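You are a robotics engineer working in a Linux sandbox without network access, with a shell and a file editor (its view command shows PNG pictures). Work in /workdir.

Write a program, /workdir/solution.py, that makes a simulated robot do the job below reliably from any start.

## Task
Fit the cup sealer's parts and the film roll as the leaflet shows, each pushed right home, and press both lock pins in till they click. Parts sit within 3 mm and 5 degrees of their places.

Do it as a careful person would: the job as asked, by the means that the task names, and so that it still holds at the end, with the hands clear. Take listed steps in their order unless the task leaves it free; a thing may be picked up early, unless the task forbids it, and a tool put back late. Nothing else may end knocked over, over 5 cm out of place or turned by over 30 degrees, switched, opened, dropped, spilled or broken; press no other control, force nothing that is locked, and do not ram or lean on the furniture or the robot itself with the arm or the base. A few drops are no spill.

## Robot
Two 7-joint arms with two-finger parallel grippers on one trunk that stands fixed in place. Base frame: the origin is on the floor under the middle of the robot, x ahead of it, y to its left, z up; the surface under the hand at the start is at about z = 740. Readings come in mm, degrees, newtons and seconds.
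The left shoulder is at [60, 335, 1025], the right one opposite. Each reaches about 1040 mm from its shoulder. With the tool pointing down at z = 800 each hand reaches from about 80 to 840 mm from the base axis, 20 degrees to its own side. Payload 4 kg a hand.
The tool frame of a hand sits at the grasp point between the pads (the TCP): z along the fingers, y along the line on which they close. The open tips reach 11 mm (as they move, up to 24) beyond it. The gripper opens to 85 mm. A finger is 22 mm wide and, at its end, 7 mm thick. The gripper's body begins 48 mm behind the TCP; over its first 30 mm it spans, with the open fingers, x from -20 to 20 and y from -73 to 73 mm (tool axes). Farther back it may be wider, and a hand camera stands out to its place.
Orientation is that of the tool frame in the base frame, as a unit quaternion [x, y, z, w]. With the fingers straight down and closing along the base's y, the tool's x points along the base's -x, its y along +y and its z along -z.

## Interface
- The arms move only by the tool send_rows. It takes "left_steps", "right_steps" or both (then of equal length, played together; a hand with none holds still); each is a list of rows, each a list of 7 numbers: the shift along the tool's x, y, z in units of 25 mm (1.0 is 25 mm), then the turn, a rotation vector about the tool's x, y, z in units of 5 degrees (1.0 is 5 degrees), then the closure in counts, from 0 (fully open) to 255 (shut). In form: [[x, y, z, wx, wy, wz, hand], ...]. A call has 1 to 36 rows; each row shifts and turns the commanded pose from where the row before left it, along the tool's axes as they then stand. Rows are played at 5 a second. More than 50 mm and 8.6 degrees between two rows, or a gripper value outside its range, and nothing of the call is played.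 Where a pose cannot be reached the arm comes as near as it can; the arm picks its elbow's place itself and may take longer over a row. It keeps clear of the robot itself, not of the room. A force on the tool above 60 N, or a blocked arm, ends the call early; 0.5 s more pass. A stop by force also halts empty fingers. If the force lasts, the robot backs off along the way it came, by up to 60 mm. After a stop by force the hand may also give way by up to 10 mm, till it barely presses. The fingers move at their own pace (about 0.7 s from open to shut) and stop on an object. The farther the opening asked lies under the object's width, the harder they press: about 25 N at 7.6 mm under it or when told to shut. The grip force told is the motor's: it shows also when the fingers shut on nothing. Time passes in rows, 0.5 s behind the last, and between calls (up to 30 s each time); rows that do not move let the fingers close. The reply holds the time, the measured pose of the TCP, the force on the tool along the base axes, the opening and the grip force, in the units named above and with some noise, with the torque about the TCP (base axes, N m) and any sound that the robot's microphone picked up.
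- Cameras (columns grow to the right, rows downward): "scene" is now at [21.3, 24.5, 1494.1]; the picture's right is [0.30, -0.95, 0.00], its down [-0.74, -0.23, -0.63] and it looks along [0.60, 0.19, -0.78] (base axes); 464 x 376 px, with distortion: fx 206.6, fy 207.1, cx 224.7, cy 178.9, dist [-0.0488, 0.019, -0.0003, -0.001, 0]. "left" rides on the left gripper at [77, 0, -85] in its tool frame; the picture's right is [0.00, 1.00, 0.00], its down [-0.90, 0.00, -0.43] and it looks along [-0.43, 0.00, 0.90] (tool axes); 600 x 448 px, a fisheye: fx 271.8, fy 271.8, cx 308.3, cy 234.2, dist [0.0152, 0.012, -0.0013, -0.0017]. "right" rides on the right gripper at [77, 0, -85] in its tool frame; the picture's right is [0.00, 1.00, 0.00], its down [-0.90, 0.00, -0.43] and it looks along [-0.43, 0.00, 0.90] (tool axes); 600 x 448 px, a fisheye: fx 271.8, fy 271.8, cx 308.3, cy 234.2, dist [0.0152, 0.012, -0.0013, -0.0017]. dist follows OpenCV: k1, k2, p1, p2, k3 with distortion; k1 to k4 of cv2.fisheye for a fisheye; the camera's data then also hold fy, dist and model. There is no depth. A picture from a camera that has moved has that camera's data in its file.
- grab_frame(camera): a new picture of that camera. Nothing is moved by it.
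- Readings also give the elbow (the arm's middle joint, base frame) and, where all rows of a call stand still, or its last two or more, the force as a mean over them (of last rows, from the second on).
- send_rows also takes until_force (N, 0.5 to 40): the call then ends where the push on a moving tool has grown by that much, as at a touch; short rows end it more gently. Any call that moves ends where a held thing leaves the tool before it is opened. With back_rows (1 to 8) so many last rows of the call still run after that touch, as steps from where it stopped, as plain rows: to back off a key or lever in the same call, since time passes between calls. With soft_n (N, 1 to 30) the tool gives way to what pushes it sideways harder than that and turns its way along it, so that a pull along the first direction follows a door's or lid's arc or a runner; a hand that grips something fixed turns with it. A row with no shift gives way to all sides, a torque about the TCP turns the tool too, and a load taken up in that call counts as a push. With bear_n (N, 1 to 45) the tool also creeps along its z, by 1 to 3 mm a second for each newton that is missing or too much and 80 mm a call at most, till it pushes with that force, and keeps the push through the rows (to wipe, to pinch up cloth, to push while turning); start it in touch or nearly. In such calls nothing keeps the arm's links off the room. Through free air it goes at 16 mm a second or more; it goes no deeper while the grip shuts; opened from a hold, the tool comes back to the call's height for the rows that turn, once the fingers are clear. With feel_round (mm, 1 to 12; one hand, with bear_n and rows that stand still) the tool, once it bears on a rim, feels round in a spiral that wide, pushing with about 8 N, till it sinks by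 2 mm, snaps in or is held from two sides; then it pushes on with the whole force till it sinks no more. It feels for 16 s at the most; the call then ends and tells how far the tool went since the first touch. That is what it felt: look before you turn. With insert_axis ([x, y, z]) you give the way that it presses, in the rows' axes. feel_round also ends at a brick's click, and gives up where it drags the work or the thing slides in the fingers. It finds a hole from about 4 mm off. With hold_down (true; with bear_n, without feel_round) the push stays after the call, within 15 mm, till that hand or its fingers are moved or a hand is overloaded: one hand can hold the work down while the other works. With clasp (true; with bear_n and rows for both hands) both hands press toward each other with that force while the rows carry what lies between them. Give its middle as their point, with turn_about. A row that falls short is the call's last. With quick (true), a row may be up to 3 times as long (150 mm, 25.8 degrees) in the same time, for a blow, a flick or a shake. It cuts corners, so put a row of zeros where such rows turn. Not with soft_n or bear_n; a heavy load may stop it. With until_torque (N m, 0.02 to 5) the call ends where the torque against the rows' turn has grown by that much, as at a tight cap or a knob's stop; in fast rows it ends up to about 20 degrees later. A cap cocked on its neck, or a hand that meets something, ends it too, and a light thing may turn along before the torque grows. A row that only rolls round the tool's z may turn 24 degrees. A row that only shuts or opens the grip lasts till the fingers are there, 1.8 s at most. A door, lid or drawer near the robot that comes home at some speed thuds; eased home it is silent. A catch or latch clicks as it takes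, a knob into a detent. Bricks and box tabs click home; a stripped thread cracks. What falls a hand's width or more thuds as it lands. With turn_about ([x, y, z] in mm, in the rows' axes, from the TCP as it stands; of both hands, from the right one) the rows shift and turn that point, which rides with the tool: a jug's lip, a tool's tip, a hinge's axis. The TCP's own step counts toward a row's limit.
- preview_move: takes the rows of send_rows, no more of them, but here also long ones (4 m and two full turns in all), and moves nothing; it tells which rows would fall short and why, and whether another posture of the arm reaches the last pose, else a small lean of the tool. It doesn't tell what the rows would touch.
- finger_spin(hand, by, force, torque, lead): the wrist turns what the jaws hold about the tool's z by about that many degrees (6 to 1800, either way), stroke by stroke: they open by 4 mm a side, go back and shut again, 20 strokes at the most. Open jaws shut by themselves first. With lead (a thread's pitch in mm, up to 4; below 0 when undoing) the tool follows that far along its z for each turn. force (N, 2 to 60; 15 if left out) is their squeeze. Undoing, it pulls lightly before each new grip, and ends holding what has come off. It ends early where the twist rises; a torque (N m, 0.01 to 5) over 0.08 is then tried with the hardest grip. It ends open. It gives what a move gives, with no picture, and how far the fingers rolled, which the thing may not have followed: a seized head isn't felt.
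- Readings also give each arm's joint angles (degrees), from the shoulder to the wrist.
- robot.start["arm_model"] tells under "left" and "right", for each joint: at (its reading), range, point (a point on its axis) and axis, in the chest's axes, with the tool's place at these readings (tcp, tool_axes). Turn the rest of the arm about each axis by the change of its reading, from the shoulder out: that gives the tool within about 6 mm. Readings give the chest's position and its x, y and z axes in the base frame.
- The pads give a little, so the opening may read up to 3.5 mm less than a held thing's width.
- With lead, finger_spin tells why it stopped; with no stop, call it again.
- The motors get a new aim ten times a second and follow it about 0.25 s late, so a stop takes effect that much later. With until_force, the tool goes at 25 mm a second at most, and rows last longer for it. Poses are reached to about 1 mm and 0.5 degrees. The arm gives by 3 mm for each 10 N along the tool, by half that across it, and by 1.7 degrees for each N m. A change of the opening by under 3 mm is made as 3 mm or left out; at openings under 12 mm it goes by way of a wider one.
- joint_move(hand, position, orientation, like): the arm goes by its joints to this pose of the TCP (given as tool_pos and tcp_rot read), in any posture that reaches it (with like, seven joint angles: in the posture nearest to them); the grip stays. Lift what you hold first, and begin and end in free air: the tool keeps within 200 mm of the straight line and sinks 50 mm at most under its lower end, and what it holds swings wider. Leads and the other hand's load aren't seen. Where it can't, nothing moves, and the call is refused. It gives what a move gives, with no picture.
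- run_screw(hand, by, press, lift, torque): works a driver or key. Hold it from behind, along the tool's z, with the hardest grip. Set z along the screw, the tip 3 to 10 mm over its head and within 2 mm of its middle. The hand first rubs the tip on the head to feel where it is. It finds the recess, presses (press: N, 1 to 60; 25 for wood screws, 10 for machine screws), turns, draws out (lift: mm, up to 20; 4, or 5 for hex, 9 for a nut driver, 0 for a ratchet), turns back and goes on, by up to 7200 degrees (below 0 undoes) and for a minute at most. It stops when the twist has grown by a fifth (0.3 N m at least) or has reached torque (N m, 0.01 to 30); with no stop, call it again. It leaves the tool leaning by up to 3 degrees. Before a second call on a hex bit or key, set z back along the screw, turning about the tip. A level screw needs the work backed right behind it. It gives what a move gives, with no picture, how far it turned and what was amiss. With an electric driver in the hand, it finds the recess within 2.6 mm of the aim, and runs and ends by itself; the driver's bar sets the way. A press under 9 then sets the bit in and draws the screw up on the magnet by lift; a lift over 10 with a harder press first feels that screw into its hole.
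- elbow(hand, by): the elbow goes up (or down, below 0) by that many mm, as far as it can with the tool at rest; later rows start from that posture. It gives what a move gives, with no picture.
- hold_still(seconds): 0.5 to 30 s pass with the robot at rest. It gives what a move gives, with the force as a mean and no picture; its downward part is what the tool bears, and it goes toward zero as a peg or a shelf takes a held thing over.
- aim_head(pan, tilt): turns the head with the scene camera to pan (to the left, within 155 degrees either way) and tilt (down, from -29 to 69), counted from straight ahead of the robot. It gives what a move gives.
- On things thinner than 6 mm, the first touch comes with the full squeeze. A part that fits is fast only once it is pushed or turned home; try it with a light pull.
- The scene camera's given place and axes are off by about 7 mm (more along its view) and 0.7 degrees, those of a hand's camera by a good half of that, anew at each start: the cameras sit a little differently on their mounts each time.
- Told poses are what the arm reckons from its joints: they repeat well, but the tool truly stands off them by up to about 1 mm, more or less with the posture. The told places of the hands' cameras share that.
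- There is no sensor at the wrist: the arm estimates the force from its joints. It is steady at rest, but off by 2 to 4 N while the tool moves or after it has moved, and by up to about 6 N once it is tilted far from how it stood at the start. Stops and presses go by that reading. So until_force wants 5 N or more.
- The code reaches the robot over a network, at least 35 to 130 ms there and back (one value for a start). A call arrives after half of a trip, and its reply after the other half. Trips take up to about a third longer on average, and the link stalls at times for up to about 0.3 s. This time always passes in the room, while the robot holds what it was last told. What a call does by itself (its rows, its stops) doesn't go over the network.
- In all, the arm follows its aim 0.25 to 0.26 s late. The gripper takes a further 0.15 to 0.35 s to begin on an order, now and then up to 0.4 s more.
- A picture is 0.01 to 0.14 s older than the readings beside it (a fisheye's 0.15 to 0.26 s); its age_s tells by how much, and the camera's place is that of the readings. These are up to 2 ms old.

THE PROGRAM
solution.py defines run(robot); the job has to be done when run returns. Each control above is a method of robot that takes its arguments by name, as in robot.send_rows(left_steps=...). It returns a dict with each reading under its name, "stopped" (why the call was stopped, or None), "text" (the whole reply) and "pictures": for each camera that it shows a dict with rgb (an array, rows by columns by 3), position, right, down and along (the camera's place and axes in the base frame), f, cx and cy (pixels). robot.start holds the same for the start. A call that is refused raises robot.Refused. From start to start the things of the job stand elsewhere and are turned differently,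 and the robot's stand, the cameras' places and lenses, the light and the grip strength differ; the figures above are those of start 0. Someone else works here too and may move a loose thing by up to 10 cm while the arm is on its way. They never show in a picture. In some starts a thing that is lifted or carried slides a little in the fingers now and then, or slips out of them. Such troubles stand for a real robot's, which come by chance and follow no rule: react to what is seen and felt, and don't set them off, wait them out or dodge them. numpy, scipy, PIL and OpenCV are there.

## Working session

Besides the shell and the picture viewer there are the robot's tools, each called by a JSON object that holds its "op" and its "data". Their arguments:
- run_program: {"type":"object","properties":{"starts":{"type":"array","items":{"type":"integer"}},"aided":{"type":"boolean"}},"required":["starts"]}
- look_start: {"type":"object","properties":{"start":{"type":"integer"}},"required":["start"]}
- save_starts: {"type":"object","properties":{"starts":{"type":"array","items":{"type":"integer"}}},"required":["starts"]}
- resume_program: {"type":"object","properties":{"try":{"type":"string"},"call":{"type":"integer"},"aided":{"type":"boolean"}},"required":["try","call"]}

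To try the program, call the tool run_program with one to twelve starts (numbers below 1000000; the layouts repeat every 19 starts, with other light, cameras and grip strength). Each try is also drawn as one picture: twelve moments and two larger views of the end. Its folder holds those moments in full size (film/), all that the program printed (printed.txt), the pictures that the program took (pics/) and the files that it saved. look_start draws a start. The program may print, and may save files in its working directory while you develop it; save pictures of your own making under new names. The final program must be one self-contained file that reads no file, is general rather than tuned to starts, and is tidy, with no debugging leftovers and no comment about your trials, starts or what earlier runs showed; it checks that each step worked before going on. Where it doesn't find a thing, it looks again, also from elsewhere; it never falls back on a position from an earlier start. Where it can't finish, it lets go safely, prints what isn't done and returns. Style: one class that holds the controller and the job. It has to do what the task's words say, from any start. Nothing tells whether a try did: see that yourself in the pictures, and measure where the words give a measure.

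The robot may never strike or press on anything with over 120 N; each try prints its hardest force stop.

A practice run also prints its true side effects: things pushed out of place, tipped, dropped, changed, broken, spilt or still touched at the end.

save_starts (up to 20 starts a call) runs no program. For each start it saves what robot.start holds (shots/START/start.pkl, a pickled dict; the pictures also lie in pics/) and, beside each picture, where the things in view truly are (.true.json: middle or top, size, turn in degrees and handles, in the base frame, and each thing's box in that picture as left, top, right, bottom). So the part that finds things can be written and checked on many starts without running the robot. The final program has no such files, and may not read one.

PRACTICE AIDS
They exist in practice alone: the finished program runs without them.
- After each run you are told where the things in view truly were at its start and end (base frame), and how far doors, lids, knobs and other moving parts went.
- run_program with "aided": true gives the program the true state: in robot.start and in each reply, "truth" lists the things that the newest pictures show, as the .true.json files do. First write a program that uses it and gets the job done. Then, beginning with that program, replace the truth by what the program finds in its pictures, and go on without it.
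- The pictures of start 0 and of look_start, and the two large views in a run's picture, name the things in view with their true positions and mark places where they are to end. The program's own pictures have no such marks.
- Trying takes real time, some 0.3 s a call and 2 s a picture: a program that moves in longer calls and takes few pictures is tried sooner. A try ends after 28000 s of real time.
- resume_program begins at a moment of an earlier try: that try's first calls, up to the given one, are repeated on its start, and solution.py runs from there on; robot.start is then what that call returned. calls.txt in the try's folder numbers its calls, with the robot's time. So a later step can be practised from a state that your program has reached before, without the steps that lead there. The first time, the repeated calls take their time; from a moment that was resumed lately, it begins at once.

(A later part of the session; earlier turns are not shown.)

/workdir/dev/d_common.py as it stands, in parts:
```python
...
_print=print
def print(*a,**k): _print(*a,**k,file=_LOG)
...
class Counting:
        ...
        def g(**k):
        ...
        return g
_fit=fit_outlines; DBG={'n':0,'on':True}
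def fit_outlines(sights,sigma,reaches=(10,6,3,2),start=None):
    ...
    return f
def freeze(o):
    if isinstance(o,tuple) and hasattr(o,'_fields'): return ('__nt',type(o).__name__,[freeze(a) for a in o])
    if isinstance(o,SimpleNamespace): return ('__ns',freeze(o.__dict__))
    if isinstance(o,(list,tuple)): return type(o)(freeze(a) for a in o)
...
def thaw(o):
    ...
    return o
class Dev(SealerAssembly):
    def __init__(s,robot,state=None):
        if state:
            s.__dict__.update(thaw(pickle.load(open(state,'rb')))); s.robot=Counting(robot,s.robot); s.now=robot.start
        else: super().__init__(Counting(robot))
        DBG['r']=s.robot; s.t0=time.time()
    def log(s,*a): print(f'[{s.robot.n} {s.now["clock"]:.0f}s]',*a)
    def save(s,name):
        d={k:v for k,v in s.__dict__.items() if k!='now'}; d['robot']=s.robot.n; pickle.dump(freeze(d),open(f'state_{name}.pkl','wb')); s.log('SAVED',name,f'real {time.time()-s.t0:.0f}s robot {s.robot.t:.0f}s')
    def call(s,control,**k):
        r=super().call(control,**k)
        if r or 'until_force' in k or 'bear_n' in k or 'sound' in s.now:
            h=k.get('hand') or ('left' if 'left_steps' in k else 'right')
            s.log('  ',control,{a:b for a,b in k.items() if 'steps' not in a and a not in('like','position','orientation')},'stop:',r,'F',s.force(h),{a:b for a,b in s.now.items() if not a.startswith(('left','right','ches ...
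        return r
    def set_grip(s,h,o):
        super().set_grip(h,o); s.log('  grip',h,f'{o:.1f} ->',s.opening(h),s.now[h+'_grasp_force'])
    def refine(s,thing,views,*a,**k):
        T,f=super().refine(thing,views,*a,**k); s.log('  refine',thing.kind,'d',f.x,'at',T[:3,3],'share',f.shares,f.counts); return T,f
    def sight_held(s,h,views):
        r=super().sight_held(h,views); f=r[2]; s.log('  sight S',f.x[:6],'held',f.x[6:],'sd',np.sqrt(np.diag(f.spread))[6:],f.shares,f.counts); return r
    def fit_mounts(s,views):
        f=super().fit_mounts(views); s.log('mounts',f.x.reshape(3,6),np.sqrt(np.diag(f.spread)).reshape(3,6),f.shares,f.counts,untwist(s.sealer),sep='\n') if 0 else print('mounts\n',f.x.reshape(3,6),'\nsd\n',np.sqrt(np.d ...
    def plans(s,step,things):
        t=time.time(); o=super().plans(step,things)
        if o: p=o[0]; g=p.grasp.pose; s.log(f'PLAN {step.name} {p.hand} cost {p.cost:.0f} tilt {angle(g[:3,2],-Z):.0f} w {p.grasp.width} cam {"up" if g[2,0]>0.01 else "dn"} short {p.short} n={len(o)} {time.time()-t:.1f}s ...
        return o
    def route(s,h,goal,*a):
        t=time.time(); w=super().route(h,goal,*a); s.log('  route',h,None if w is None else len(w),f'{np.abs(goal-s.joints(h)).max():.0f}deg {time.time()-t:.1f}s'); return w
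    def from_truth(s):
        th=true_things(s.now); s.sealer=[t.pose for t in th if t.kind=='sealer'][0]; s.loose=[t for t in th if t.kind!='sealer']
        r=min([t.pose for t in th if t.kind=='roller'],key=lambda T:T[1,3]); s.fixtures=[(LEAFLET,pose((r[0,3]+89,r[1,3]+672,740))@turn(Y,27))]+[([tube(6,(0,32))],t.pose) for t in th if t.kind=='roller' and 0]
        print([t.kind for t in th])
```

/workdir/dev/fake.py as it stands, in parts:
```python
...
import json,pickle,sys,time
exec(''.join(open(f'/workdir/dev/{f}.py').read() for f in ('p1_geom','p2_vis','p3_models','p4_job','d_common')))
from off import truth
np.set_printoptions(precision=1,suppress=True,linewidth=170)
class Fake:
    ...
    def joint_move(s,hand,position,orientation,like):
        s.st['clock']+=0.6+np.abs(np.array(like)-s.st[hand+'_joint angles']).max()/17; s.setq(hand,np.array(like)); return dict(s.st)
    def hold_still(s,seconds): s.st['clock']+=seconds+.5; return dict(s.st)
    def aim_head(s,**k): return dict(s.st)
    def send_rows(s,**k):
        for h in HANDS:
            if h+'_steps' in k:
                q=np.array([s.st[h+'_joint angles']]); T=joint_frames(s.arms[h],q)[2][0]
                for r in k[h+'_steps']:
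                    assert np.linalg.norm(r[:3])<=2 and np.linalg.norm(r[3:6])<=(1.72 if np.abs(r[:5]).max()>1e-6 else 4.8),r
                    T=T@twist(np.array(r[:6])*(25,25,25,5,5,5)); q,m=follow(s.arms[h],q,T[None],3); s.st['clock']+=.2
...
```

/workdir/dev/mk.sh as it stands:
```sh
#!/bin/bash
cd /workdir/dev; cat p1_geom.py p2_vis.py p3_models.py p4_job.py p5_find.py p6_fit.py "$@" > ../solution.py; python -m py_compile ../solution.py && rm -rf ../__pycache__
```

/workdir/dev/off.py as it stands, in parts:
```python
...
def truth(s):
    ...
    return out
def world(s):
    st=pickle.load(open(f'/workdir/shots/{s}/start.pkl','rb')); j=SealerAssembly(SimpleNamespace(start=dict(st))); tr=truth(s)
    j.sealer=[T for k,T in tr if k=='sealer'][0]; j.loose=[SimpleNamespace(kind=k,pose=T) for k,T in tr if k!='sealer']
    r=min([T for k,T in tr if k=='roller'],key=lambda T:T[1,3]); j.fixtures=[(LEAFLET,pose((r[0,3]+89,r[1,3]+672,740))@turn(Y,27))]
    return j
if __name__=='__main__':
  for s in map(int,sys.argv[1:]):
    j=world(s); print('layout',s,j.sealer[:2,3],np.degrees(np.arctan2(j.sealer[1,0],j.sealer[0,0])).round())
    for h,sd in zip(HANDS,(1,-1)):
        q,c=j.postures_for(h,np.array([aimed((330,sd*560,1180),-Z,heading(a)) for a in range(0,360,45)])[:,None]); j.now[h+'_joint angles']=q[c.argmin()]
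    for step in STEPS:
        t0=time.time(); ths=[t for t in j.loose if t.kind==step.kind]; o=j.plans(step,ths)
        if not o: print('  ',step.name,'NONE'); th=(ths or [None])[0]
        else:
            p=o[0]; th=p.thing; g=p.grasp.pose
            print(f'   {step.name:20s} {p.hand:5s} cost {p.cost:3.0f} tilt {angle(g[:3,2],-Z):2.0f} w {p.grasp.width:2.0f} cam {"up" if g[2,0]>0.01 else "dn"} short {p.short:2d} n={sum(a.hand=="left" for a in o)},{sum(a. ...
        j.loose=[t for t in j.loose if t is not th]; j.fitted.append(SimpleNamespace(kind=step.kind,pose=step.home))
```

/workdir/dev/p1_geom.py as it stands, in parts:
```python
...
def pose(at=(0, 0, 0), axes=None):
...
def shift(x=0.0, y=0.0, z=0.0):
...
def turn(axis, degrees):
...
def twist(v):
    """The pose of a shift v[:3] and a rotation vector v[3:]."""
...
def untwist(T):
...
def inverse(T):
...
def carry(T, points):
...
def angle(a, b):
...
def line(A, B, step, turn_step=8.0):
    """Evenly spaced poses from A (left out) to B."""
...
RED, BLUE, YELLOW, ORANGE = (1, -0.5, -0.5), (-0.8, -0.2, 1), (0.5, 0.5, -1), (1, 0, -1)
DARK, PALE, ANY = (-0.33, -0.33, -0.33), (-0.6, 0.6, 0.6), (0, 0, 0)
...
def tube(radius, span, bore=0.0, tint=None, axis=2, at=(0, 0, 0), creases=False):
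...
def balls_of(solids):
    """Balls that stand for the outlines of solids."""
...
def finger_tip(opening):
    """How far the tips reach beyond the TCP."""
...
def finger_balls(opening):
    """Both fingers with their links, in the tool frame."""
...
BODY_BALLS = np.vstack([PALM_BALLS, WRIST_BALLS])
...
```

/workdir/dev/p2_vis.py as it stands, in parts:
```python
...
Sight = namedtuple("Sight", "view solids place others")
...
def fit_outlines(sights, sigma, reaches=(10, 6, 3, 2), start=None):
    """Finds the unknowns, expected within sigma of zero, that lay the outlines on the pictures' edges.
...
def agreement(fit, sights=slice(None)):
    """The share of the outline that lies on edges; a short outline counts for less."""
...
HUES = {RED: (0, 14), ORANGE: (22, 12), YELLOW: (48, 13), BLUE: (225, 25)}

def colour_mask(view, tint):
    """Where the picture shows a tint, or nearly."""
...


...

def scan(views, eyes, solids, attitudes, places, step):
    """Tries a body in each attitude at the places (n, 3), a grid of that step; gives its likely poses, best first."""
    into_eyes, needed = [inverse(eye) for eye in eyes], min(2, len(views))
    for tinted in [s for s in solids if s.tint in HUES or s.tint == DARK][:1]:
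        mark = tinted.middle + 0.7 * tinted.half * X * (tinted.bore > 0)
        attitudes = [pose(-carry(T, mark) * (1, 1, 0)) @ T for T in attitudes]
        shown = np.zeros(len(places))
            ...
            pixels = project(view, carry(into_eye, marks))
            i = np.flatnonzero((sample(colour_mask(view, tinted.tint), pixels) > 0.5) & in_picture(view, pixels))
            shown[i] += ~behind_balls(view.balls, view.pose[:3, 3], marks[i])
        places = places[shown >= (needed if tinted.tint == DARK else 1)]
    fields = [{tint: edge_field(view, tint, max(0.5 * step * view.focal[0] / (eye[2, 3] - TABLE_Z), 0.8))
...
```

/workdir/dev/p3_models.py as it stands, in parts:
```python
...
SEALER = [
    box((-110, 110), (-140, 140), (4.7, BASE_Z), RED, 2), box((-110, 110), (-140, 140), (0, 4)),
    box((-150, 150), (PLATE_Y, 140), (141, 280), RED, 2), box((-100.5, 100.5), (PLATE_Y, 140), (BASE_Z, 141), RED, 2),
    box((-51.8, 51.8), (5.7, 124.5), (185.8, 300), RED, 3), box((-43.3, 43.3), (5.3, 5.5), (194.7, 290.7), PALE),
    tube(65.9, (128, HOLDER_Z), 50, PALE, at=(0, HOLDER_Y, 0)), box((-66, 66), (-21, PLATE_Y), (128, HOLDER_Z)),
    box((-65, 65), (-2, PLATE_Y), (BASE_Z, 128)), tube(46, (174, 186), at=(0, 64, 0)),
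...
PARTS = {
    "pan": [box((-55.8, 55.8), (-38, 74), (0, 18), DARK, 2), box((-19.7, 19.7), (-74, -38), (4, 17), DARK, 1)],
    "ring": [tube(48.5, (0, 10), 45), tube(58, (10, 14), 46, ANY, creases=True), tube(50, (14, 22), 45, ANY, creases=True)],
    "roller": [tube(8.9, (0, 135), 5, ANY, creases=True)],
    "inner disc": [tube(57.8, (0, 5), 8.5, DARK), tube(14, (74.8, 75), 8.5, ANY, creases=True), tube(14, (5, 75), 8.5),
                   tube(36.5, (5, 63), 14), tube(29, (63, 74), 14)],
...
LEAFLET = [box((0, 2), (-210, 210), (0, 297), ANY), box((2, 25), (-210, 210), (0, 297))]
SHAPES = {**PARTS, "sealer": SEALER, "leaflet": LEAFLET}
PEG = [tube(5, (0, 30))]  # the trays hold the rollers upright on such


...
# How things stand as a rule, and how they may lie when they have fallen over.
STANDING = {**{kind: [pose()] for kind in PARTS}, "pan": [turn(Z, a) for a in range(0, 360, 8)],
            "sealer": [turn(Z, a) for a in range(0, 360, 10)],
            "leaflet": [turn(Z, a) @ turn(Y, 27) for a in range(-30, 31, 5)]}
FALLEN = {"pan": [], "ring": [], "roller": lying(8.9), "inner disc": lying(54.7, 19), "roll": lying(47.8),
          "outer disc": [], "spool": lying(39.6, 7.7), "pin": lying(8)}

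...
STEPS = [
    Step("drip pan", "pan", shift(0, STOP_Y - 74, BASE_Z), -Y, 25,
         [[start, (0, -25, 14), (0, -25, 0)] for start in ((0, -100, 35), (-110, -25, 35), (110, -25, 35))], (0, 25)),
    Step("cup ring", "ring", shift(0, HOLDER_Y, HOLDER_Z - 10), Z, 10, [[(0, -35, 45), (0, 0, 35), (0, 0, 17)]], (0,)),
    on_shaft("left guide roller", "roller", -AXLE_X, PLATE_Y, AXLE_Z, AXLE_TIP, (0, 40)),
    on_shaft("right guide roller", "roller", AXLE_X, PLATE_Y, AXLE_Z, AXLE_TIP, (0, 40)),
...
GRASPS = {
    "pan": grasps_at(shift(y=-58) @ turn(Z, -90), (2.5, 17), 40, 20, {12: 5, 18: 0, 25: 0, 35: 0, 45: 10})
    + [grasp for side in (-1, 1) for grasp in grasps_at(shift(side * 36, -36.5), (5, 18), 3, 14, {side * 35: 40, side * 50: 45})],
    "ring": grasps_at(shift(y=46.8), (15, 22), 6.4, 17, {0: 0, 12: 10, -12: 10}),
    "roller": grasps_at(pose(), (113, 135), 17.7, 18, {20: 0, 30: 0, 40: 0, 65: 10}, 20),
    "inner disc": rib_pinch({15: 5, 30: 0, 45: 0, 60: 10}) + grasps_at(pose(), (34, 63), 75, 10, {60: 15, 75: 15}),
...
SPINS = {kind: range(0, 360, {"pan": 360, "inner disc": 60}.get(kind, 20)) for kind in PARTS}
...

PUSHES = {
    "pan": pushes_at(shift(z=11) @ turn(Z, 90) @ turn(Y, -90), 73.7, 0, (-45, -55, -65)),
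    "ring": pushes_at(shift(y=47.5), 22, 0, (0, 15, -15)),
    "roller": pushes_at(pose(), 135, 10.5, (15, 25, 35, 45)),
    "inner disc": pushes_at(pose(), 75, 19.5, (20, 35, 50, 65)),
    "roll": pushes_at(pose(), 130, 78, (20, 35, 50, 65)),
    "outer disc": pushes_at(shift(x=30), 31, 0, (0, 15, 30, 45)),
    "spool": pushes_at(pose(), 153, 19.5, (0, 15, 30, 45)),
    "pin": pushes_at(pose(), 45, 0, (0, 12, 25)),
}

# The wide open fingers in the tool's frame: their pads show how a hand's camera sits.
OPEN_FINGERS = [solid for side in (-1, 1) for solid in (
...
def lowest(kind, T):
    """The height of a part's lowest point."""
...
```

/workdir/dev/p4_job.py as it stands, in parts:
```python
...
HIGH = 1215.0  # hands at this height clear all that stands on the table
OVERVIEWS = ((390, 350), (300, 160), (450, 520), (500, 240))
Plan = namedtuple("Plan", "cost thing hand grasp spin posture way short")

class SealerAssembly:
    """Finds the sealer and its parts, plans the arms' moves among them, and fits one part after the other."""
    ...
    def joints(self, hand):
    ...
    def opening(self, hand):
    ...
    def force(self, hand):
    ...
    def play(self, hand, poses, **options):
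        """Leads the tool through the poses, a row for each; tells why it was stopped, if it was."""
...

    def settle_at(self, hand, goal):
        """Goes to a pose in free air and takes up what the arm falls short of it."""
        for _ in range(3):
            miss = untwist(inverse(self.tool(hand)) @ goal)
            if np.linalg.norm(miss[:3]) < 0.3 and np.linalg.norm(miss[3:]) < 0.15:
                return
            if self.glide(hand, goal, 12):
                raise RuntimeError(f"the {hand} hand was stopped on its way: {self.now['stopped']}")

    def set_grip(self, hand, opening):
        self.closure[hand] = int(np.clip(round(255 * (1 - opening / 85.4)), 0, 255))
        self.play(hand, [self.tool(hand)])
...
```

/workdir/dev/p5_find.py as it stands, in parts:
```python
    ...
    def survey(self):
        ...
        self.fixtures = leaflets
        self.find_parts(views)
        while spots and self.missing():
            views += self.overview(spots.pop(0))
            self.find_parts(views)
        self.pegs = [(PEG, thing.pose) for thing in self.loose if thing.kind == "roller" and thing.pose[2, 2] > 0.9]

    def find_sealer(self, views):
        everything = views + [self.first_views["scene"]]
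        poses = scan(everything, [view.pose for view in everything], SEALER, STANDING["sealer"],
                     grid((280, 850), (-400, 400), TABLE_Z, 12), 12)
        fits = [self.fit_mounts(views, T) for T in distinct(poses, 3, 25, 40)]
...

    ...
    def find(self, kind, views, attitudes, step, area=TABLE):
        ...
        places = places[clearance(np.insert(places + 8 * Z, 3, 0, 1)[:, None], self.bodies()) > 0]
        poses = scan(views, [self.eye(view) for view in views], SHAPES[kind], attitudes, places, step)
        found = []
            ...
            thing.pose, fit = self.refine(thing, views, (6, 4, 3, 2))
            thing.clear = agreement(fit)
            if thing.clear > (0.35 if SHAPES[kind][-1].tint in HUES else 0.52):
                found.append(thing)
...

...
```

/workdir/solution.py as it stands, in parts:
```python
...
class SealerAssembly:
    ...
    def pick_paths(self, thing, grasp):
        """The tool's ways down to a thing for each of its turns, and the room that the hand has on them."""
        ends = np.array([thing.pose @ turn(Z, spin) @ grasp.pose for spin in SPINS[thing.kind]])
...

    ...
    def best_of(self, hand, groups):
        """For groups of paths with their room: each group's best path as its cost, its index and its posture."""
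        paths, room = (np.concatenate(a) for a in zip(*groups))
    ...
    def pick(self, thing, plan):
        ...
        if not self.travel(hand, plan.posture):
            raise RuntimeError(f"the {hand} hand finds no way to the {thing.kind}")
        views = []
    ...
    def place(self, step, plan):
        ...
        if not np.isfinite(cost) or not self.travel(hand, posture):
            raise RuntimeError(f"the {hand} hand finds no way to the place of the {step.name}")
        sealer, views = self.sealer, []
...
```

```bash
cd /workdir/dev; python - <<'E'
s=open('p2_vis.py').read()
s=s.replace('''def scan(views, eyes, solids, attitudes, places, step):
    """Tries a body in each attitude at the places (n, 3), a grid of that step; gives its likely poses, best first."""
    into_eyes, needed = [inverse(eye) for eye in eyes], min(2, len(views))
    for tinted in [s for s in solids if s.tint in HUES or s.tint == DARK][:1]:
        mark = tinted.middle + 0.7 * tinted.half * X * (tinted.bore > 0)
''','''def scan(views, eyes, solids, badge, attitudes, places, step):
    """Tries a body in each attitude at the places (n, 3), a grid of that step; gives its likely poses, best first.

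    With a badge, a tint and a point of the body, only places are tried where that point shows the tint."""
    into_eyes, needed = [inverse(eye) for eye in eyes], min(2, len(views))
    if badge:
        tint, mark = badge
''').replace("colour_mask(view, tinted.tint)","colour_mask(view, tint)").replace("if tinted.tint == DARK else","if tint == DARK else")
open('p2_vis.py','w').write(s)
s=open('p3_models.py').read()
s=s.replace('''PEG = [tube(5, (0, 30))]  # the trays hold the rollers upright on such
''','''
# A point of each coloured thing that shows its tint; the roll's is the brown inside of its core.
BADGES = {"sealer": (RED, (0, 64, 300)), "pan": (DARK, (0, 18, 10)), "inner disc": (DARK, (0, 0, 40)),
          "roll": (ORANGE, (0, 0, 125)), "outer disc": (BLUE, (35, 0, 31)), "spool": (YELLOW, (0, 0, 90)),
          "pin": (ORANGE, (0, 0, 38))}
''')
s=s.replace("(0, -25, 14), (0, -25, 0)]","(0, -25, 16), (0, -25, 2)]")
a=s.index("PUSHES = {"); b=s.index("# The wide open fingers")
s=s[:a]+'''PUSHES = {
    "pan": pushes_at(shift(z=11) @ turn(Z, 90) @ turn(Y, -90), 73.7, 0, (-45, -55, -65)),
    "ring": pushes_at(pose(), 22, 85, (0, 15)),
    "roller": pushes_at(pose(), 135, 12.6, (15, 25, 35, 45)),
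    "inner disc": pushes_at(pose(), 75, 21, (20, 35, 50, 65)),
    "roll": pushes_at(pose(), 130, 78, (0, 20, 35, 50, 65)),
    "outer disc": pushes_at(pose(), 31, 50, (0, 15, 30, 45)),
    "spool": pushes_at(pose(), 137, 31, (0, 15, 30, 45)),
    "pin": pushes_at(pose(), 45, 0, (0, 12, 25)),
}

'''+s[b:]
open('p3_models.py','w').write(s)
s=open('p5_find.py').read()
s=s.replace('''        self.pegs = [(PEG, thing.pose) for thing in self.loose if thing.kind == "roller" and thing.pose[2, 2] > 0.9]
''','')
s=s.replace('''SEALER, STANDING["sealer"],
''','''SEALER, BADGES["sealer"], STANDING["sealer"],
''').replace("SHAPES[kind], attitudes, places, step)","SHAPES[kind], BADGES.get(kind), attitudes, places, step)")
s=s.replace("thing.clear = agreement(fit)\n            if thing.clear > (0.35 if SHAPES[kind][-1].tint in HUES else 0.52):","thing.clear = agreement(fit)\n            if thing.clear > (0.3 if kind == \"pin\" else 0.4 if kind in BADGES else 0.5):")
s=s.replace('''        self.find_parts(views)
        while spots and self.missing():
            views += self.overview(spots.pop(0))
            self.find_parts(views)
''','''        self.look_for_missing(views, spots)

    def look_for_missing(self, views, spots):
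        """Seeks the missing parts in the pictures, and in more pictures from the spots as long as some are missing."""
        for spot in [None] * bool(views) + list(spots):
            if self.missing():
                views = views[-2 if spot else 0:] + (self.overview(spot) if spot else [])
                self.find_parts(views)
''')
open('p5_find.py','w').write(s)
E
cat > p6_fit.py <<'E'

    # ---- keeping track of things

    def track(self, thing, views):
        """Measures a loose thing anew; if the last picture no longer shows it there, it counts as missing."""
        T, fit = self.refine(thing, views, (14, 8, 5, 3, 2))
        if agreement(fit, -1) < 0.25 and fit.points[-1] > 12:
            self.loose = [other for other in self.loose if other is not thing]
            raise RuntimeError(f"the {thing.kind} is no longer where it was seen")
        thing.pose = T

    def track_sealer(self, views):
        """Measures the sealer anew, for pushes may shift it; gives its pose as these pictures' arm reckons it."""
        def fit_with(sigma, reaches):
            sights = [Sight(v, SEALER, lambda x, v=v: (self.eye(v), self.sealer @ twist(x)), self.machine()[1:] + load)
                      for v, load in views]
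            return fit_outlines(sights, sigma, reaches)

        fit = fit_with((0.8, 0.8, 0.5, 0.05, 0.05, 0.15), (8, 5, 3, 2))
        if agreement(fit) < 0.6:
            shifted = fit_with((8, 8, 0.5, 0.05, 0.05, 2), (24, 16, 10, 6, 3, 2))
            fit = shifted if agreement(shifted) > agreement(fit) + 0.08 else fit
        seen = self.sealer @ twist(fit.x)
        self.sealer = self.sealer @ twist(fit.x * (1, 1, 0, 0, 0, 1))
        return seen

    def track_held(self, hand, view):
        """Measures how the held part sits in the fingers; tells whether it has slid there."""
        held, tool = self.held[hand], self.tool(hand)
        pads = shift(z=finger_tip(held.width) - 10)

        def in_hand(x):
            return pads @ twist(x) @ inverse(pads) @ held.gripped

        sights = [Sight(view, PARTS[held.kind], lambda x: (self.eye(view), tool @ in_hand(x)), self.machine())]
        firm = fit_outlines(sights, (0.25, 0.2, 0.25, 0.1, 0.15, 0.1), (5, 3, 2))
        slid = fit_outlines(sights, (5, 0.3, 5, 0.2, 8, 0.2), (24, 16, 10, 6, 3, 2))
        if agreement(slid) > agreement(firm) + 0.12:
            held.pose = held.gripped = in_hand(slid.x)
            return True
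        held.pose = in_hand(firm.x)
        return False

    def shortfall(self, step, views):
        """How far short of its place the pictures show a step's part; None if they don't show it on the sealer."""
        sealer, others = self.track_sealer([(view, []) for view in views]), self.bodies(self.fitted[step.name])

        def fit_from(short):
            def place(x):
                return sealer @ pose(step.out * (short + x[6])) @ step.home @ twist(x[:6])

            sights = [Sight(v, PARTS[step.kind], lambda x, v=v: (self.eye(v), place(x)), others) for v in views]
            fit = fit_outlines(sights, (0.4, 0.4, 0.1, 0.3, 0.3, 0.3, 5), (8, 5, 3, 2))
            return fit.hits.sum() - 0.4 * fit.points.sum(), short + fit.x[6]

        worth, short = max(fit_from(short) for short in np.arange(0, step.travel + 5, 7))
        return short if worth > 0 else None

    # ---- planning a step

    def pick_paths(self, thing, grasp):
        """The tool's ways down to a thing for each of its turns, and the room that the hand has on them."""
        ends = np.array([thing.pose @ turn(Z, spin) @ grasp.pose for spin in SPINS[thing.kind]])
        paths = np.array([shift(z=z) @ ends for z in (100, 70, 40, 20, 0)]).swapaxes(0, 1)
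        floor = lowest(thing.kind, thing.pose)
        room = np.minimum(self.tool_room(finger_balls(grasp.opening), paths, self.bodies(thing), floor - 12),
                          self.tool_room(BODY_BALLS, paths, self.bodies())).min(1)
        return paths, np.where(self.tool_room(finger_balls(grasp.width), ends, [], floor) > 0, room, -1)

    def fit_paths(self, step, way, short, grip, opening, part=None):
        """The tool's ways to a part's place and off it again for each of its turns, and the room on them."""
        end = way[-1] + step.out * (short - step.out @ way[-1])
        corners = [pose(offset) for offset in (*way, end, end + LIFT_OFF * step.home[:3, 2])]
        places = self.sealer @ np.array(corners[:1] + [T for A, B in zip(corners, corners[1:]) for T in line(A, B, 30)]) @ step.home
        paths = np.array([places @ turn(Z, spin) @ grip for spin in FIT_SPINS[step.kind]])
        bodies = self.bodies(part)
        beside = [body for body in bodies[:-len(self.machine(part))]]
        room = np.full(len(paths), self.tool_room(balls_of(PARTS[step.kind]), places, beside, 0).min())
        for k in range(len(places) - 1, -1, -1):
            left = room > 5
            room[left] = np.min([room[left], self.tool_room(BODY_BALLS, paths[left, k], bodies),
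                                 self.tool_room(finger_balls(opening), paths[left, k], bodies) + 3], 0)
        return paths, room

    def best_of(self, hand, groups):
        """For groups of paths with their room: each group's best path as its cost, its index and its posture."""
        paths, room = (np.concatenate(a) for a in zip(*groups))
        free = room > 5
        q, cost = np.zeros((len(paths), 7)), np.full(len(paths), np.inf)
        q[free], cost[free] = self.postures_for(hand, paths[free])
        cost = (cost + 3 * np.maximum(16 - room, 0)).reshape(len(groups), -1)
        return [(c.min(), c.argmin(), qs[c.argmin()]) for c, qs in zip(cost, q.reshape(len(groups), -1, 7))]

    def plans(self, step):
        """The ways in which a hand can pick one of the loose parts for a step and then fit it, best first."""
        things, grasps = [thing for thing in self.loose if thing.kind == step.kind], GRASPS[step.kind]
        picks, found = [], []
        for thing in things:
            paths = [self.pick_paths(thing, grasp) for grasp in grasps]
            picks += [(i, Plan(grasps[i].cost + cost, thing, hand, grasps[i], SPINS[step.kind][k], q))
                      for hand in HANDS for i, (cost, k, q) in enumerate(self.best_of(hand, paths)) if np.isfinite(cost)]
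        for short, way in ((short, way) for short in step.shorts for way in step.ways):
            paths = {i: self.fit_paths(step, way, short, grasps[i].pose, grasps[i].width + 7, things[0] if len(things) == 1 else None)
                     for i in {i for i, _ in picks}}
            for hand in {plan.hand for _, plan in picks}:
                tried = sorted({i for i, plan in picks if plan.hand == hand})
                costs = {i: best[0] + 20 * (short > 0) for i, best in zip(tried, self.best_of(hand, [paths[i] for i in tried]))}
                found += [plan._replace(cost=plan.cost + costs[i]) for i, plan in picks
                          if plan.hand == hand and np.isfinite(costs[i])]
            if found and min(plan.cost for plan in found) < 90:
                break
        return sorted(found, key=lambda plan: plan.cost)

    # ---- the job

    def pick(self, plan):
        """Goes down to a loose part, watching it on the way, grips it and lifts it."""
        thing, hand, grasp = plan.thing, plan.hand, plan.grasp
        self.park(HANDS[hand == "left"])
        self.set_grip(hand, grasp.opening)
        if not self.travel(hand, plan.posture):
            raise RuntimeError(f"the {hand} hand finds no way to the {thing.kind}")
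        above, views = self.tool(hand), []
        try:
            for height in (45, 14, 0):
                views.append(self.picture(hand))
                self.track(thing, views[-2:])
                goal = thing.pose @ turn(Z, plan.spin) @ grasp.pose
                change = untwist(inverse(above) @ shift(z=100) @ goal)
                if np.linalg.norm(change[:3]) > 14 or np.linalg.norm(change[3:]) > 8:
                    raise RuntimeError(f"the {thing.kind} stands otherwise than planned for")
                self.settle_at(hand, shift(z=height) @ goal, until_force=10)
            self.set_grip(hand, 0)
            if not max(grasp.width - 4, 0.5 * grasp.width) < self.opening(hand) < grasp.width + 4:
                self.set_grip(hand, grasp.opening)
                raise RuntimeError(f"the fingers did not close on the {thing.kind} as they should")
            self.loose = [other for other in self.loose if other is not thing]
            gripped = inverse(self.tool(hand)) @ thing.pose @ turn(Z, plan.spin)
            self.held[hand] = SimpleNamespace(kind=thing.kind, width=self.opening(hand), pose=gripped, gripped=gripped,
                                              origin=thing.pose)
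        finally:
            self.nudge(hand, 40 * Z, 8)
            self.nudge(hand, Z * max(above[2, 3] - self.tool(hand)[2, 3], 0), 15)
        self.track_held(hand, self.picture(hand))

    def place(self, hand, step):
        """Brings the held part before its place, lines it up by sight, slides it on and lets go.

        Tells whether it was felt to come home."""
        held, options = self.held[hand], []
        for short, way in ((short, way) for short in step.shorts for way in step.ways):
            cost, i, q = self.best_of(hand, [self.fit_paths(step, way, short, inverse(held.pose), held.width + 7)])[0]
            options.append((cost + 20 * (short > 0) + short / 5, way, short, FIT_SPINS[step.kind][i], q))
        cost, way, short, spin, posture = min(options, key=lambda option: option[0])
        if not np.isfinite(cost) or not self.travel(hand, posture):
            raise RuntimeError(f"the {hand} hand finds no way to the place of the {step.name}")
        sealer, planned, views, trail = self.sealer, held.pose, [], [self.tool(hand)]

        def goal(offset):
            return sealer @ pose(offset) @ step.home @ turn(Z, spin) @ inverse(held.pose)

        try:
            for offset in way[1:] + way[-1:]:
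                view = self.picture(hand)
                self.track_held(hand, view)
                views.append((view, [(PARTS[held.kind], self.tool(hand) @ held.pose)]))
                sealer = self.track_sealer(views[-2:])
                slid = untwist(held.pose @ inverse(planned))
                if np.linalg.norm(slid[:3]) > 8 or np.linalg.norm(slid[3:]) > 5:
                    raise RuntimeError(f"the {held.kind} has slid in the fingers")
                self.settle_at(hand, goal(offset), until_force=10)
                trail.append(self.tool(hand))
            left, felt = self.slide_on(hand, step, goal((0, 0, 0)), short)
            self.held[hand] = None
            self.fitted[step.name] = SimpleNamespace(kind=step.kind, pose=pose(max(left, 0) * step.out) @ step.home)
            self.set_grip(hand, held.width + 7)
            off = sealer[:3, :3] @ step.home[:3, 2]
            self.nudge(hand, LIFT_OFF * off, 5)
            trail = trail[:1]
            return felt
        finally:
            for T in trail[::-1]:
                self.glide(hand, T, 12)

    def slide_on(self, hand, step, home, short):
        """Slides the held part in along its way till it is so far short of its place, or stops at it.

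        The tool is at home when the part is. Gives how far short the part is left, and whether it was felt home."""
        out = self.sealer[:3, :3] @ step.out

        def left():
            return (self.tool(hand)[:3, 3] - home[:3, 3]) @ out

        def press(to, pace, limit):
            return left() > to and bool(self.nudge(hand, (to - left()) * out, pace, until_force=limit))

        if press(step.travel - 7, 2, 6) and left() > step.travel - 5 and press(step.travel - 7, 1, 6):
            self.feel_in(hand, -out)
            if left() > step.travel - 2:
                raise RuntimeError(f"the {step.kind} does not find its way in")
        firm = 30 if step.kind == "pin" else 8
        for _ in range(3):
            if not press(max(short, 6), 5, firm):
                break
        if short or left() > 9:
            return left(), False
        return left(), press(-4 - firm / 4, 1.3, firm) and abs(left()) < 2.5

    def feel_in(self, hand, way):
        """Lets the tool feel round on a rim till what it holds sinks in."""
        axis = (way @ self.tool(hand)[:3, :3]).tolist()
        self.play(hand, [self.tool(hand)] * 3, bear_n=8, feel_round=4, insert_axis=axis)

    def push(self, step, short):
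        """Pushes a part that is so far short of its place home with the finger tips; tells whether it was felt home."""
        part, options = self.fitted[step.name], []
        way = [step.out * (short + 45), step.out * (short + 10)]
        paths = [self.fit_paths(step, way, 0, push.pose, push.opening, part) for push in PUSHES[step.kind]]
        for hand in HANDS:
            options += [(cost + push.cost, hand, push, FIT_SPINS[step.kind][i], q)
                        for push, (cost, i, q) in zip(PUSHES[step.kind], self.best_of(hand, paths))]
        cost, hand, push, spin, posture = min(options, key=lambda option: option[0])
        if np.isfinite(cost):
            self.park(HANDS[hand == "left"])
            self.set_grip(hand, push.opening)
        if not np.isfinite(cost) or not self.travel(hand, posture):
            raise RuntimeError(f"no hand finds a way to push the {step.name}")
        before, sealer = self.tool(hand), self.track_sealer([(self.picture(hand), [])])
        home, out = sealer @ step.home @ turn(Z, spin) @ push.pose, sealer[:3, :3] @ step.out
        firm = 30 if step.kind == "pin" else 8
        try:
            self.settle_at(hand, pose((short + 10) * out) @ home, until_force=10)
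            for to, pace in ((6, 4), (6, 2), (-4 - firm / 4, 1.3)):
                left = (self.tool(hand)[:3, 3] - home[:3, 3]) @ out
                stopped = left > to + 1 and self.nudge(hand, (to - left) * out, pace, until_force=firm)
            return hand, bool(stopped) and abs((self.tool(hand)[:3, 3] - home[:3, 3]) @ out) < 2.5
        finally:
            self.nudge(hand, 10 * out, 5)
            self.glide(hand, before, 12)

    def seat(self, hand, step, felt):
        """Looks whether a part is right home, and pushes it there if it is not."""
        for _ in range(3):
            short = self.shortfall(step, [self.picture(hand)])
            if short is None:
                short = 0 if felt else (self.fitted[step.name].pose - step.home)[:3, 3] @ step.out
            self.fitted[step.name].pose = pose(max(short, 0) * step.out) @ step.home
            if felt and short < 3:
                return
            hand, felt = self.push(step, max(short, 0))
        raise RuntimeError(f"the {step.name} does not go right home")

    def complete(self, step):
        """Does a step, taking it up again after troubles; tells whether it is done."""
        for _ in range(6):
            try:
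                hand, felt = next((hand for hand in HANDS if self.held[hand]), None), False
                if step.name not in self.fitted:
                    if hand is None:
                        self.look_for_missing([], OVERVIEWS)
                        plans = self.plans(step)
                        if not plans:
                            raise RuntimeError("no hand finds a way to pick it and fit it")
                        self.pick(plans[0])
                        hand = plans[0].hand
                    felt = self.place(hand, step)
                self.seat(hand or "left", step, felt)
                return True
            except RuntimeError as trouble:
                print(f"{step.name}: {trouble}")
        return False

    def run(self):
        self.survey()
        for step in STEPS:
            if not self.complete(step):
                break
        for hand in HANDS:
            self.park(hand)


def run(robot):
    SealerAssembly(robot).run()
E
python - <<'E'
s=open('/workdir/dev/p4_job.py').read()
s=s.replace('"cost thing hand grasp spin posture way short")','"cost thing hand grasp spin posture")')
s=s.replace("OVERVIEWS = ","LIFT_OFF = 18.0  # how far the opened fingers draw back along a part's z before they are clear of it\nOVERVIEWS = ")
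s=s.replace('''    def settle_at(self, hand, goal):
        """Goes to a pose in free air and takes up what the arm falls short of it."""
        for _ in range(3):
            miss = untwist(inverse(self.tool(hand)) @ goal)
            if np.linalg.norm(miss[:3]) < 0.3 and np.linalg.norm(miss[3:]) < 0.15:
                return
            if self.glide(hand, goal, 12):
                raise RuntimeError(f"the {hand} hand was stopped on its way: {self.now['stopped']}")
''','''    def settle_at(self, hand, goal):
        """Goes to a pose that should lie in free air, and takes up what the arm falls short of it."""
        stops = 0
        for _ in range(4):
            miss = untwist(inverse(self.tool(hand)) @ goal)
            if np.linalg.norm(miss[:3]) < 0.25 and np.linalg.norm(miss[3:]) < 0.15:
                return
            stops += bool(self.glide(hand, goal, 6, until_force=9))
            if stops > 1:
                raise RuntimeError(f"the {hand} hand met something on its way")
''')
open('/workdir/dev/p4_job.py','w').write(s)
s=open('/workdir/dev/p6_fit.py').read().replace(", until_force=10)",")").replace("beside = [body for body in bodies[:-len(self.machine(part))]]","beside = bodies[:-len(self.machine(part))]"); open('/workdir/dev/p6_fit.py','w').write(s)
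s=open('/workdir/dev/p3_models.py').read()
s=s.replace('''for kind in PARTS}


def pushes_at''','''for kind in PARTS}
FIT_SPINS = {kind: range(0, 360, {"pan": 360, "roller": 10}.get(kind, 15)) for kind in PARTS}


def pushes_at''')
open('/workdir/dev/p3_models.py','w').write(s)
E
```

```text
(no output)
```

```bash
cd /workdir/dev; python - <<'E'
s=open('d_common.py').read()
a=s.index("_fit=fit_outlines"); b=s.index("def freeze(o):")
s=s[:a]+'''_fit=fit_outlines; FITS=[]
def fit_outlines(sights,sigma,reaches=(10,6,3,2),start=None):
    f=_fit(sights,sigma,reaches,start); FITS.append(f); del FITS[:-60]; return f
def fs(f): return f'{f.x} {agreement(f):.2f}/{f.points.sum()}'
PICNO={}
'''+s[b:]
s=s.replace("def freeze(o):\n","def freeze(o):\n    if isinstance(o,View) and id(o.rgb) in PICNO: o=o._replace(rgb=PICNO[id(o.rgb)][0])\n")
a=s.index("class Dev(")
s=s[:a]+'''class Dev(SealerAssembly):
    def __init__(s,robot,state=None):
        s.npic=0
        if state:
            s.__dict__.update(thaw(pickle.load(open(state,'rb')))); s.robot=Counting(robot,s.robot); s.now=robot.start; s.npic=0
        else: super().__init__(Counting(robot))
        s.t0=time.time(); s.quiet=False
    def log(s,*a): print(f'[{s.robot.n} {s.now["clock"]:.0f}s]',*a)
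    def state(s):
        d={k:v for k,v in s.__dict__.items() if k not in('now','first_views')}; d['robot']=s.robot.n; return d
    def save(s,name):
        pickle.dump(freeze(s.state()),open(f'state_{name}.pkl','wb')); s.log('SAVED',name,f'real {time.time()-s.t0:.0f}s robot {s.robot.t:.0f}s')
    def rec(s,name,*args):
        d=s.state(); d['now']={k:v for k,v in s.now.items() if k not in('pictures','text','arm_model')}
        with open('trace.pkl','ab') as f: pickle.dump(freeze((name,d,args)),f)
    def view_at(s,c,taken):
        v=super().view_at(c,taken); PICNO[id(v.rgb)]=((c,np.asarray(taken['position']).round(1).tolist(),s.npic),v.rgb); s.npic+=1; return v
    def call(s,control,**k):
        try: return super().call(control,**k)
        finally:
            r=s.now['stopped']; h=k.get('hand') or ('left' if 'left_steps' in k else 'right')
            extra={a:b for a,b in s.now.items() if not a.startswith(('left','right','chest','head')) and a not in('text','pictures','clock','stopped','truth') and b}
            if r or extra or 'bear_n' in k or k.get('until_force',9)!=9:
                rows=np.array(k.get(h+'_steps',[[0]*7])); F=s.force(h)@(s.sealer[:3,:3] if s.sealer is not None else np.eye(3))
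                s.log('   ',control[:4],h[0],f'{np.linalg.norm(rows[:,:3].sum(0))*25:.1f}mm',{a[:7]:b for a,b in k.items() if 'steps' not in a and a not in('like','position','orientation','hand','insert_axis')},'F',F.round(1),'at',carry(inverse(s.sealer),s.tool(h)[:3,3]).round(1) if s.sealer is not None else '',f'o {s.opening(h):.1f}','STOP '+str(r)[:150] if r else '',extra or '')
    def set_grip(s,h,o):
        super().set_grip(h,o)
        if o==0: s.log('  grip',h,s.opening(h),s.now[h+'_grasp_force'])
    def find_sealer(s,views):
        s.rec('find_sealer',views); super().find_sealer(views)
    def fit_mounts(s,views,T):
        if len(views)>6: s.rec('fit_mounts',views,T)
        r=super().fit_mounts(views,T); f=FITS[-1]; s.log('mounts',len(views),f'{r[2]:.2f}',untwist(r[0])[[0,1,2,5]],*((f.x[6:12],f.x[12:],(f.hits/(f.points+1))) if len(views)>6 else ())); return r
    def find_parts(s,views,*a):
        s.rec('find_parts',views); n=len(s.loose); t=time.time(); super().find_parts(views,*a)
        s.log('found',' | '.join(f'{t.kind} {t.pose[:3,3].round().astype(int)}{"" if t.pose[2,2]>.9 else " LYING"} {t.clear:.2f}' for t in s.loose[n:]),'missing',s.missing(),f'{time.time()-t:.0f}s','leaflet',[untwist(T)[[0,1,5]] for o,T in s.fixtures])
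    def track(s,thing,views):
        s.rec('track',thing,views)
        try: super().track(thing,views)
        finally: f=FITS[-1]; s.log('  track',thing.kind,f.x,'at',thing.pose[:3,3],f.hits,f.points)
    def track_sealer(s,views):
        s.rec('track_sealer',views); FITS.clear(); r=super().track_sealer(views); s.log('  sealer',*map(fs,FITS)); return r
    def track_held(s,h,view):
        s.rec('track_held',h,view); r=super().track_held(h,view); s.log('  held',fs(FITS[-2]),'| loose',fs(FITS[-1]),'SLID' if r else ''); return r
    def shortfall(s,step,views):
        s.rec('shortfall',step.name,views); r=super().shortfall(step,views); s.log('  shortfall',step.name,r if r is None else round(r,1),' '.join(f'{7*i+f.x[6]:.0f}:{f.hits.sum()}/{f.points.sum()}' for i,f in enumerate([f for f in FITS if len(f.x)==7][:6]))); return r
    def slide_on(s,h,step,home,short):
        s.log('  slide',step.name,'short',short,'home',carry(inverse(s.sealer),home[:3,3]).round(1),'F0',(s.force(h)@s.sealer[:3,:3]).round(1)); r=super().slide_on(h,step,home,short); s.log('  slid: left %.1f felt %s'%r); return r
    def push(s,step,short):
        s.log('  PUSH',step.name,round(short,1)); r=super().push(step,short); s.log('  pushed',r); return r
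    def plans(s,step):
        t=time.time(); o=super().plans(step)
        if o: p=o[0]; g=p.grasp.pose; s.log(f'PLAN {step.name} {p.hand} cost {p.cost:.0f} tilt {angle(g[:3,2],-Z):.0f} w {p.grasp.width} cam {"up" if g[2,0]>0.01 else "dn"} n={len(o)} {time.time()-t:.1f}s')
        return o
    def route(s,h,goal,*a):
        t=time.time(); w=super().route(h,goal,*a)
        if w is None or time.time()-t>3: s.log('  route',h,w and len(w),s.room(h,np.array([s.joints(h),goal])),f'{time.time()-t:.1f}s')
        return w
    def complete(s,step):
        s.save(STEPS.index(step)); r=super().complete(step); s.log('DONE' if r else 'FAILED',step.name); return r
def run(robot):
    d=Dev(robot)
    try: d.run()
    except Exception: print(traceback.format_exc()); _print(traceback.format_exc()[-300:])
    _print(''.join(l for l in open('log.txt') if not l.startswith('[') or 'FAILED' in l)[:700])
'''
s=s.replace("s.save(STEPS.index(step))","s.save([a.name for a in STEPS].index(step.name))")
open('d_common.py','w').write(s)
s=open('fake.py').read()
s=s.replace("('p1_geom','p2_vis','p3_models','p4_job','d_common')","('p1_geom','p2_vis','p3_models','p4_job','p5_find','p6_fit','d_common')").replace("from off import truth\n","from off import truth,leaflet\nprint=_print\n")
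s=s.replace("    def send_rows(s,**k):\n","    def send_rows(s,**k):\n        s.st['stopped']='touch' if k.get('until_force') in(8,30) and np.linalg.norm((k.get('left_steps') or k['right_steps'])[0][:3])*25<1.31 else None\n        if s.st['stopped']:\n            for h in HANDS:\n                if h+'_steps' in k: k[h+'_steps']=k[h+'_steps'][:4]\n")
s=s.replace("    def hold_still(s,seconds): ","    def hold_still(s,seconds): s.st['stopped']=None; ").replace("        s.st['clock']+=0.6+np.abs","        s.st['stopped']=None; s.st['clock']+=0.6+np.abs")
a=s.index("if __name__")
s=s[:a]+'''if __name__=='__main__':
  class F(Dev):
    def picture(s,c): s.call('hold_still',seconds=.5); s.pics+=1; return 1
    pics=0
    def save(s,n): pass
    def find_sealer(s,v): s.sealer=[T for k,T in tr if k=='sealer'][0]
    def find(s,*a): return [SimpleNamespace(pose=leaflet(n))]
    def find_parts(s,v): s.loose=[SimpleNamespace(kind=k,pose=T) for k,T in tr if k!='sealer']; print(' surveyed',len(v),s.pics,s.now['clock'])
    def fit_mounts(s,v,T): return T,s.mounts,1
    def track(s,t,v): pass
    def track_held(s,h,v): pass
    def track_sealer(s,v): return s.sealer
    def shortfall(s,step,v): return None
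    def call(s,c,**k): return SealerAssembly.call(s,c,**k)
    def set_grip(s,h,o): SealerAssembly.set_grip(s,h,o)
    def slide_on(s,*a): return SealerAssembly.slide_on(s,*a)
    def pick(s,p): s.robot.r.width=p.grasp.width; super().pick(p)
    def push(s,*a): s.robot.r.width=0; return super().push(*a)
    def log(s,*a):
        if a[0]!='DONE': Dev.log(s,*a)
  for n in map(int,sys.argv[1:]):
    print('layout',n); tr=truth(n); d=F(Fake(n))
    try: d.run()
    except RuntimeError as e: print('CRASH',e)
    print('clock',d.now['clock'],'calls',d.robot.n,'pics',d.pics)
'''
open('fake.py','w').write(s)
s=open('off.py').read()
s=s.replace("def world(s):",'''LEAF={0:(658,495,0),1:(664,388,0),2:(786,480,0),3:(709,446,0),4:(700,453,0),5:(657,445,0),6:(814,495,1),7:(682,444,-1),8:(676,360,1),10:(690,444,-5),11:(752,463,-5),17:(726,392,3)}
def leaflet(s):
    r=min([T for k,T in truth(s) if k=='roller'],key=lambda T:T[1,3]); x,y,a=LEAF.get(s,(r[0,3]+150,r[1,3]+675,0))
    return pose((x,y,740))@turn(Z,a)@shift(-67)@turn(Y,27)
def world(s):''')
s=s.replace("    r=min([T for k,T in tr if k=='roller'],key=lambda T:T[1,3]); j.fixtures=[(LEAFLET,pose((r[0,3]+89,r[1,3]+672,740))@turn(Y,27))]","    j.fixtures=[(LEAFLET,leaflet(s))]")
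s=s.replace("j.now[h+'_joint angles']=q[c.argmin()]","j.parked[h]=j.now[h+'_joint angles']=q[c.argmin()]").replace("j.plans(step,ths)","j.plans(step)").replace(" short {p.short:2d}","").replace("j.fitted.append(SimpleNamespace(kind=step.kind,pose=step.home))","j.fitted[step.name]=SimpleNamespace(kind=step.kind,pose=step.home)").replace("1180)","1215)")
open('off.py','w').write(s)
E
export OMP_NUM_THREADS=1 OPENBLAS_NUM_THREADS=1; (timeout 500 python fake.py 1 8 > /tmp/o1 2>&1 & timeout 500 python fake.py 9 2 > /tmp/o2 2>&1; wait); cat /tmp/o1 /tmp/o2 | cut -c1-160
```

```text
layout 1
 surveyed 4 8 75.09143212781947
[29 75s] PLAN drip pan left cost 78 tilt 18 w 40 cam up n=2 0.4s
[56 120s] PLAN cup ring left cost 61 tilt 12 w 6.4 cam up n=10 2.0s
[82 160s] PLAN left guide roller right cost 67 tilt 20 w 17.7 cam dn n=16 2.1s
[112 217s] PLAN right guide roller left cost 80 tilt 30 w 17.7 cam dn n=7 1.4s
[146 291s] PLAN inner reel disc left cost 57 tilt 45 w 4 cam dn n=7 1.1s
[174 347s] PLAN film roll right cost 108 tilt 35 w 13.2 cam dn n=12 3.4s
[203 405s]   PUSH film roll 25.0
[211 417s]   pushed ('right', np.True_)
[212 418s] PLAN outer reel disc right cost 54 tilt 30 w 26 cam dn n=12 1.8s
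[239 466s] PLAN take-up spool right cost 40 tilt 45 w 44 cam dn n=12 1.6s
[267 522s] PLAN left lock pin left cost 50 tilt 15 w 16 cam dn n=28 2.9s
[296 571s] PLAN right lock pin left cost 93 tilt 75 w 16 cam dn n=6 0.6s
clock 621.8997433515937 calls 328 pics 84
layout 8
 surveyed 4 8 76.98364814908518
[31 77s] PLAN drip pan right cost 155 tilt 18 w 40 cam up n=2 0.6s
[64 141s] PLAN cup ring right cost 63 tilt 0 w 6.4 cam dn n=10 1.6s
[91 184s] PLAN left guide roller right cost 52 tilt 20 w 17.7 cam up n=16 2.3s
[120 236s] PLAN right guide roller right cost 81 tilt 40 w 17.7 cam up n=8 1.6s
[148 288s] PLAN inner reel disc left cost 49 tilt 45 w 4 cam dn n=8 1.1s
[175 345s] PLAN film roll right cost 110 tilt 35 w 13.2 cam up n=12 3.5s
[202 399s]   PUSH film roll 25.0
[210 412s]   pushed ('right', np.True_)
[211 413s] PLAN outer reel disc right cost 55 tilt 30 w 26 cam up n=10 1.7s
[237 457s] PLAN take-up spool right cost 43 tilt 60 w 44 cam dn n=14 1.8s
[265 509s] PLAN left lock pin left cost 50 tilt 15 w 16 cam up n=40 3.2s
[294 555s] PLAN right lock pin left cost 32 tilt 30 w 16 cam dn n=20 3.4s
clock 605.2132832319201 calls 325 pics 84
layout 9
 surveyed 4 8 94.914079766504
[35 95s] PLAN drip pan right cost 133 tilt 50 w 3 cam up n=12 1.0s
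[68 155s] PLAN cup ring left cost 65 tilt 0 w 6.4 cam dn n=12 1.6s
[98 208s] PLAN left guide roller left cost 52 tilt 30 w 17.7 cam up n=24 3.1s
[123 252s] PLAN right guide roller right cost 56 tilt 30 w 17.7 cam up n=5 2.0s
[152 309s] PLAN inner reel disc left cost 43 tilt 45 w 4 cam up n=9 1.3s
inner reel disc: the inner disc stands otherwise than planned for
[161 326s] PLAN inner reel disc left cost 41 tilt 45 w 4 cam up n=9 1.1s
inner reel disc: the inner disc stands otherwise than planned for
[166 331s] PLAN inner reel disc left cost 41 tilt 45 w 4 cam up n=9 1.2s
inner reel disc: the inner disc stands otherwise than planned for
[171 337s] PLAN inner reel disc left cost 41 tilt 45 w 4 cam up n=9 1.1s
inner reel disc: the inner disc stands otherwise than planned for
[176 342s] PLAN inner reel disc left cost 41 tilt 45 w 4 cam up n=9 1.2s
inner reel disc: the inner disc stands otherwise than planned for
[181 348s] PLAN inner reel disc left cost 41 tilt 45 w 4 cam up n=9 1.1s
inner reel disc: the inner disc stands otherwise than planned for
[186 353s] FAILED inner reel disc
clock 358.42348785577786 calls 188 pics 44
layout 2
 surveyed 4 8 83.83557891757548
[32 84s] PLAN drip pan left cost 80 tilt 35 w 40 cam dn n=8 0.6s
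[60 128s] PLAN cup ring left cost 66 tilt 0 w 6.4 cam dn n=12 1.8s
[86 169s] PLAN left guide roller right cost 83 tilt 30 w 17.7 cam up n=12 2.2s
[116 226s] PLAN right guide roller right cost 53 tilt 20 w 17.7 cam up n=14 1.8s
[144 277s] PLAN inner reel disc left cost 59 tilt 45 w 4 cam up n=7 1.3s
[173 336s] PLAN film roll left cost 105 tilt 35 w 13.2 cam up n=16 3.1s
[199 385s]   PUSH film roll 25.0
[207 397s]   pushed ('left', np.True_)
[208 398s] PLAN outer reel disc left cost 64 tilt 30 w 26 cam up n=6 1.7s
[234 443s] PLAN take-up spool left cost 35 tilt 45 w 44 cam up n=16 2.0s
[259 491s] PLAN left lock pin left cost 50 tilt 15 w 16 cam dn n=34 3.0s
[286 532s] PLAN right lock pin left cost 30 tilt 15 w 16 cam dn n=18 3.1s
clock 582.5248038711056 calls 316 pics 84
```

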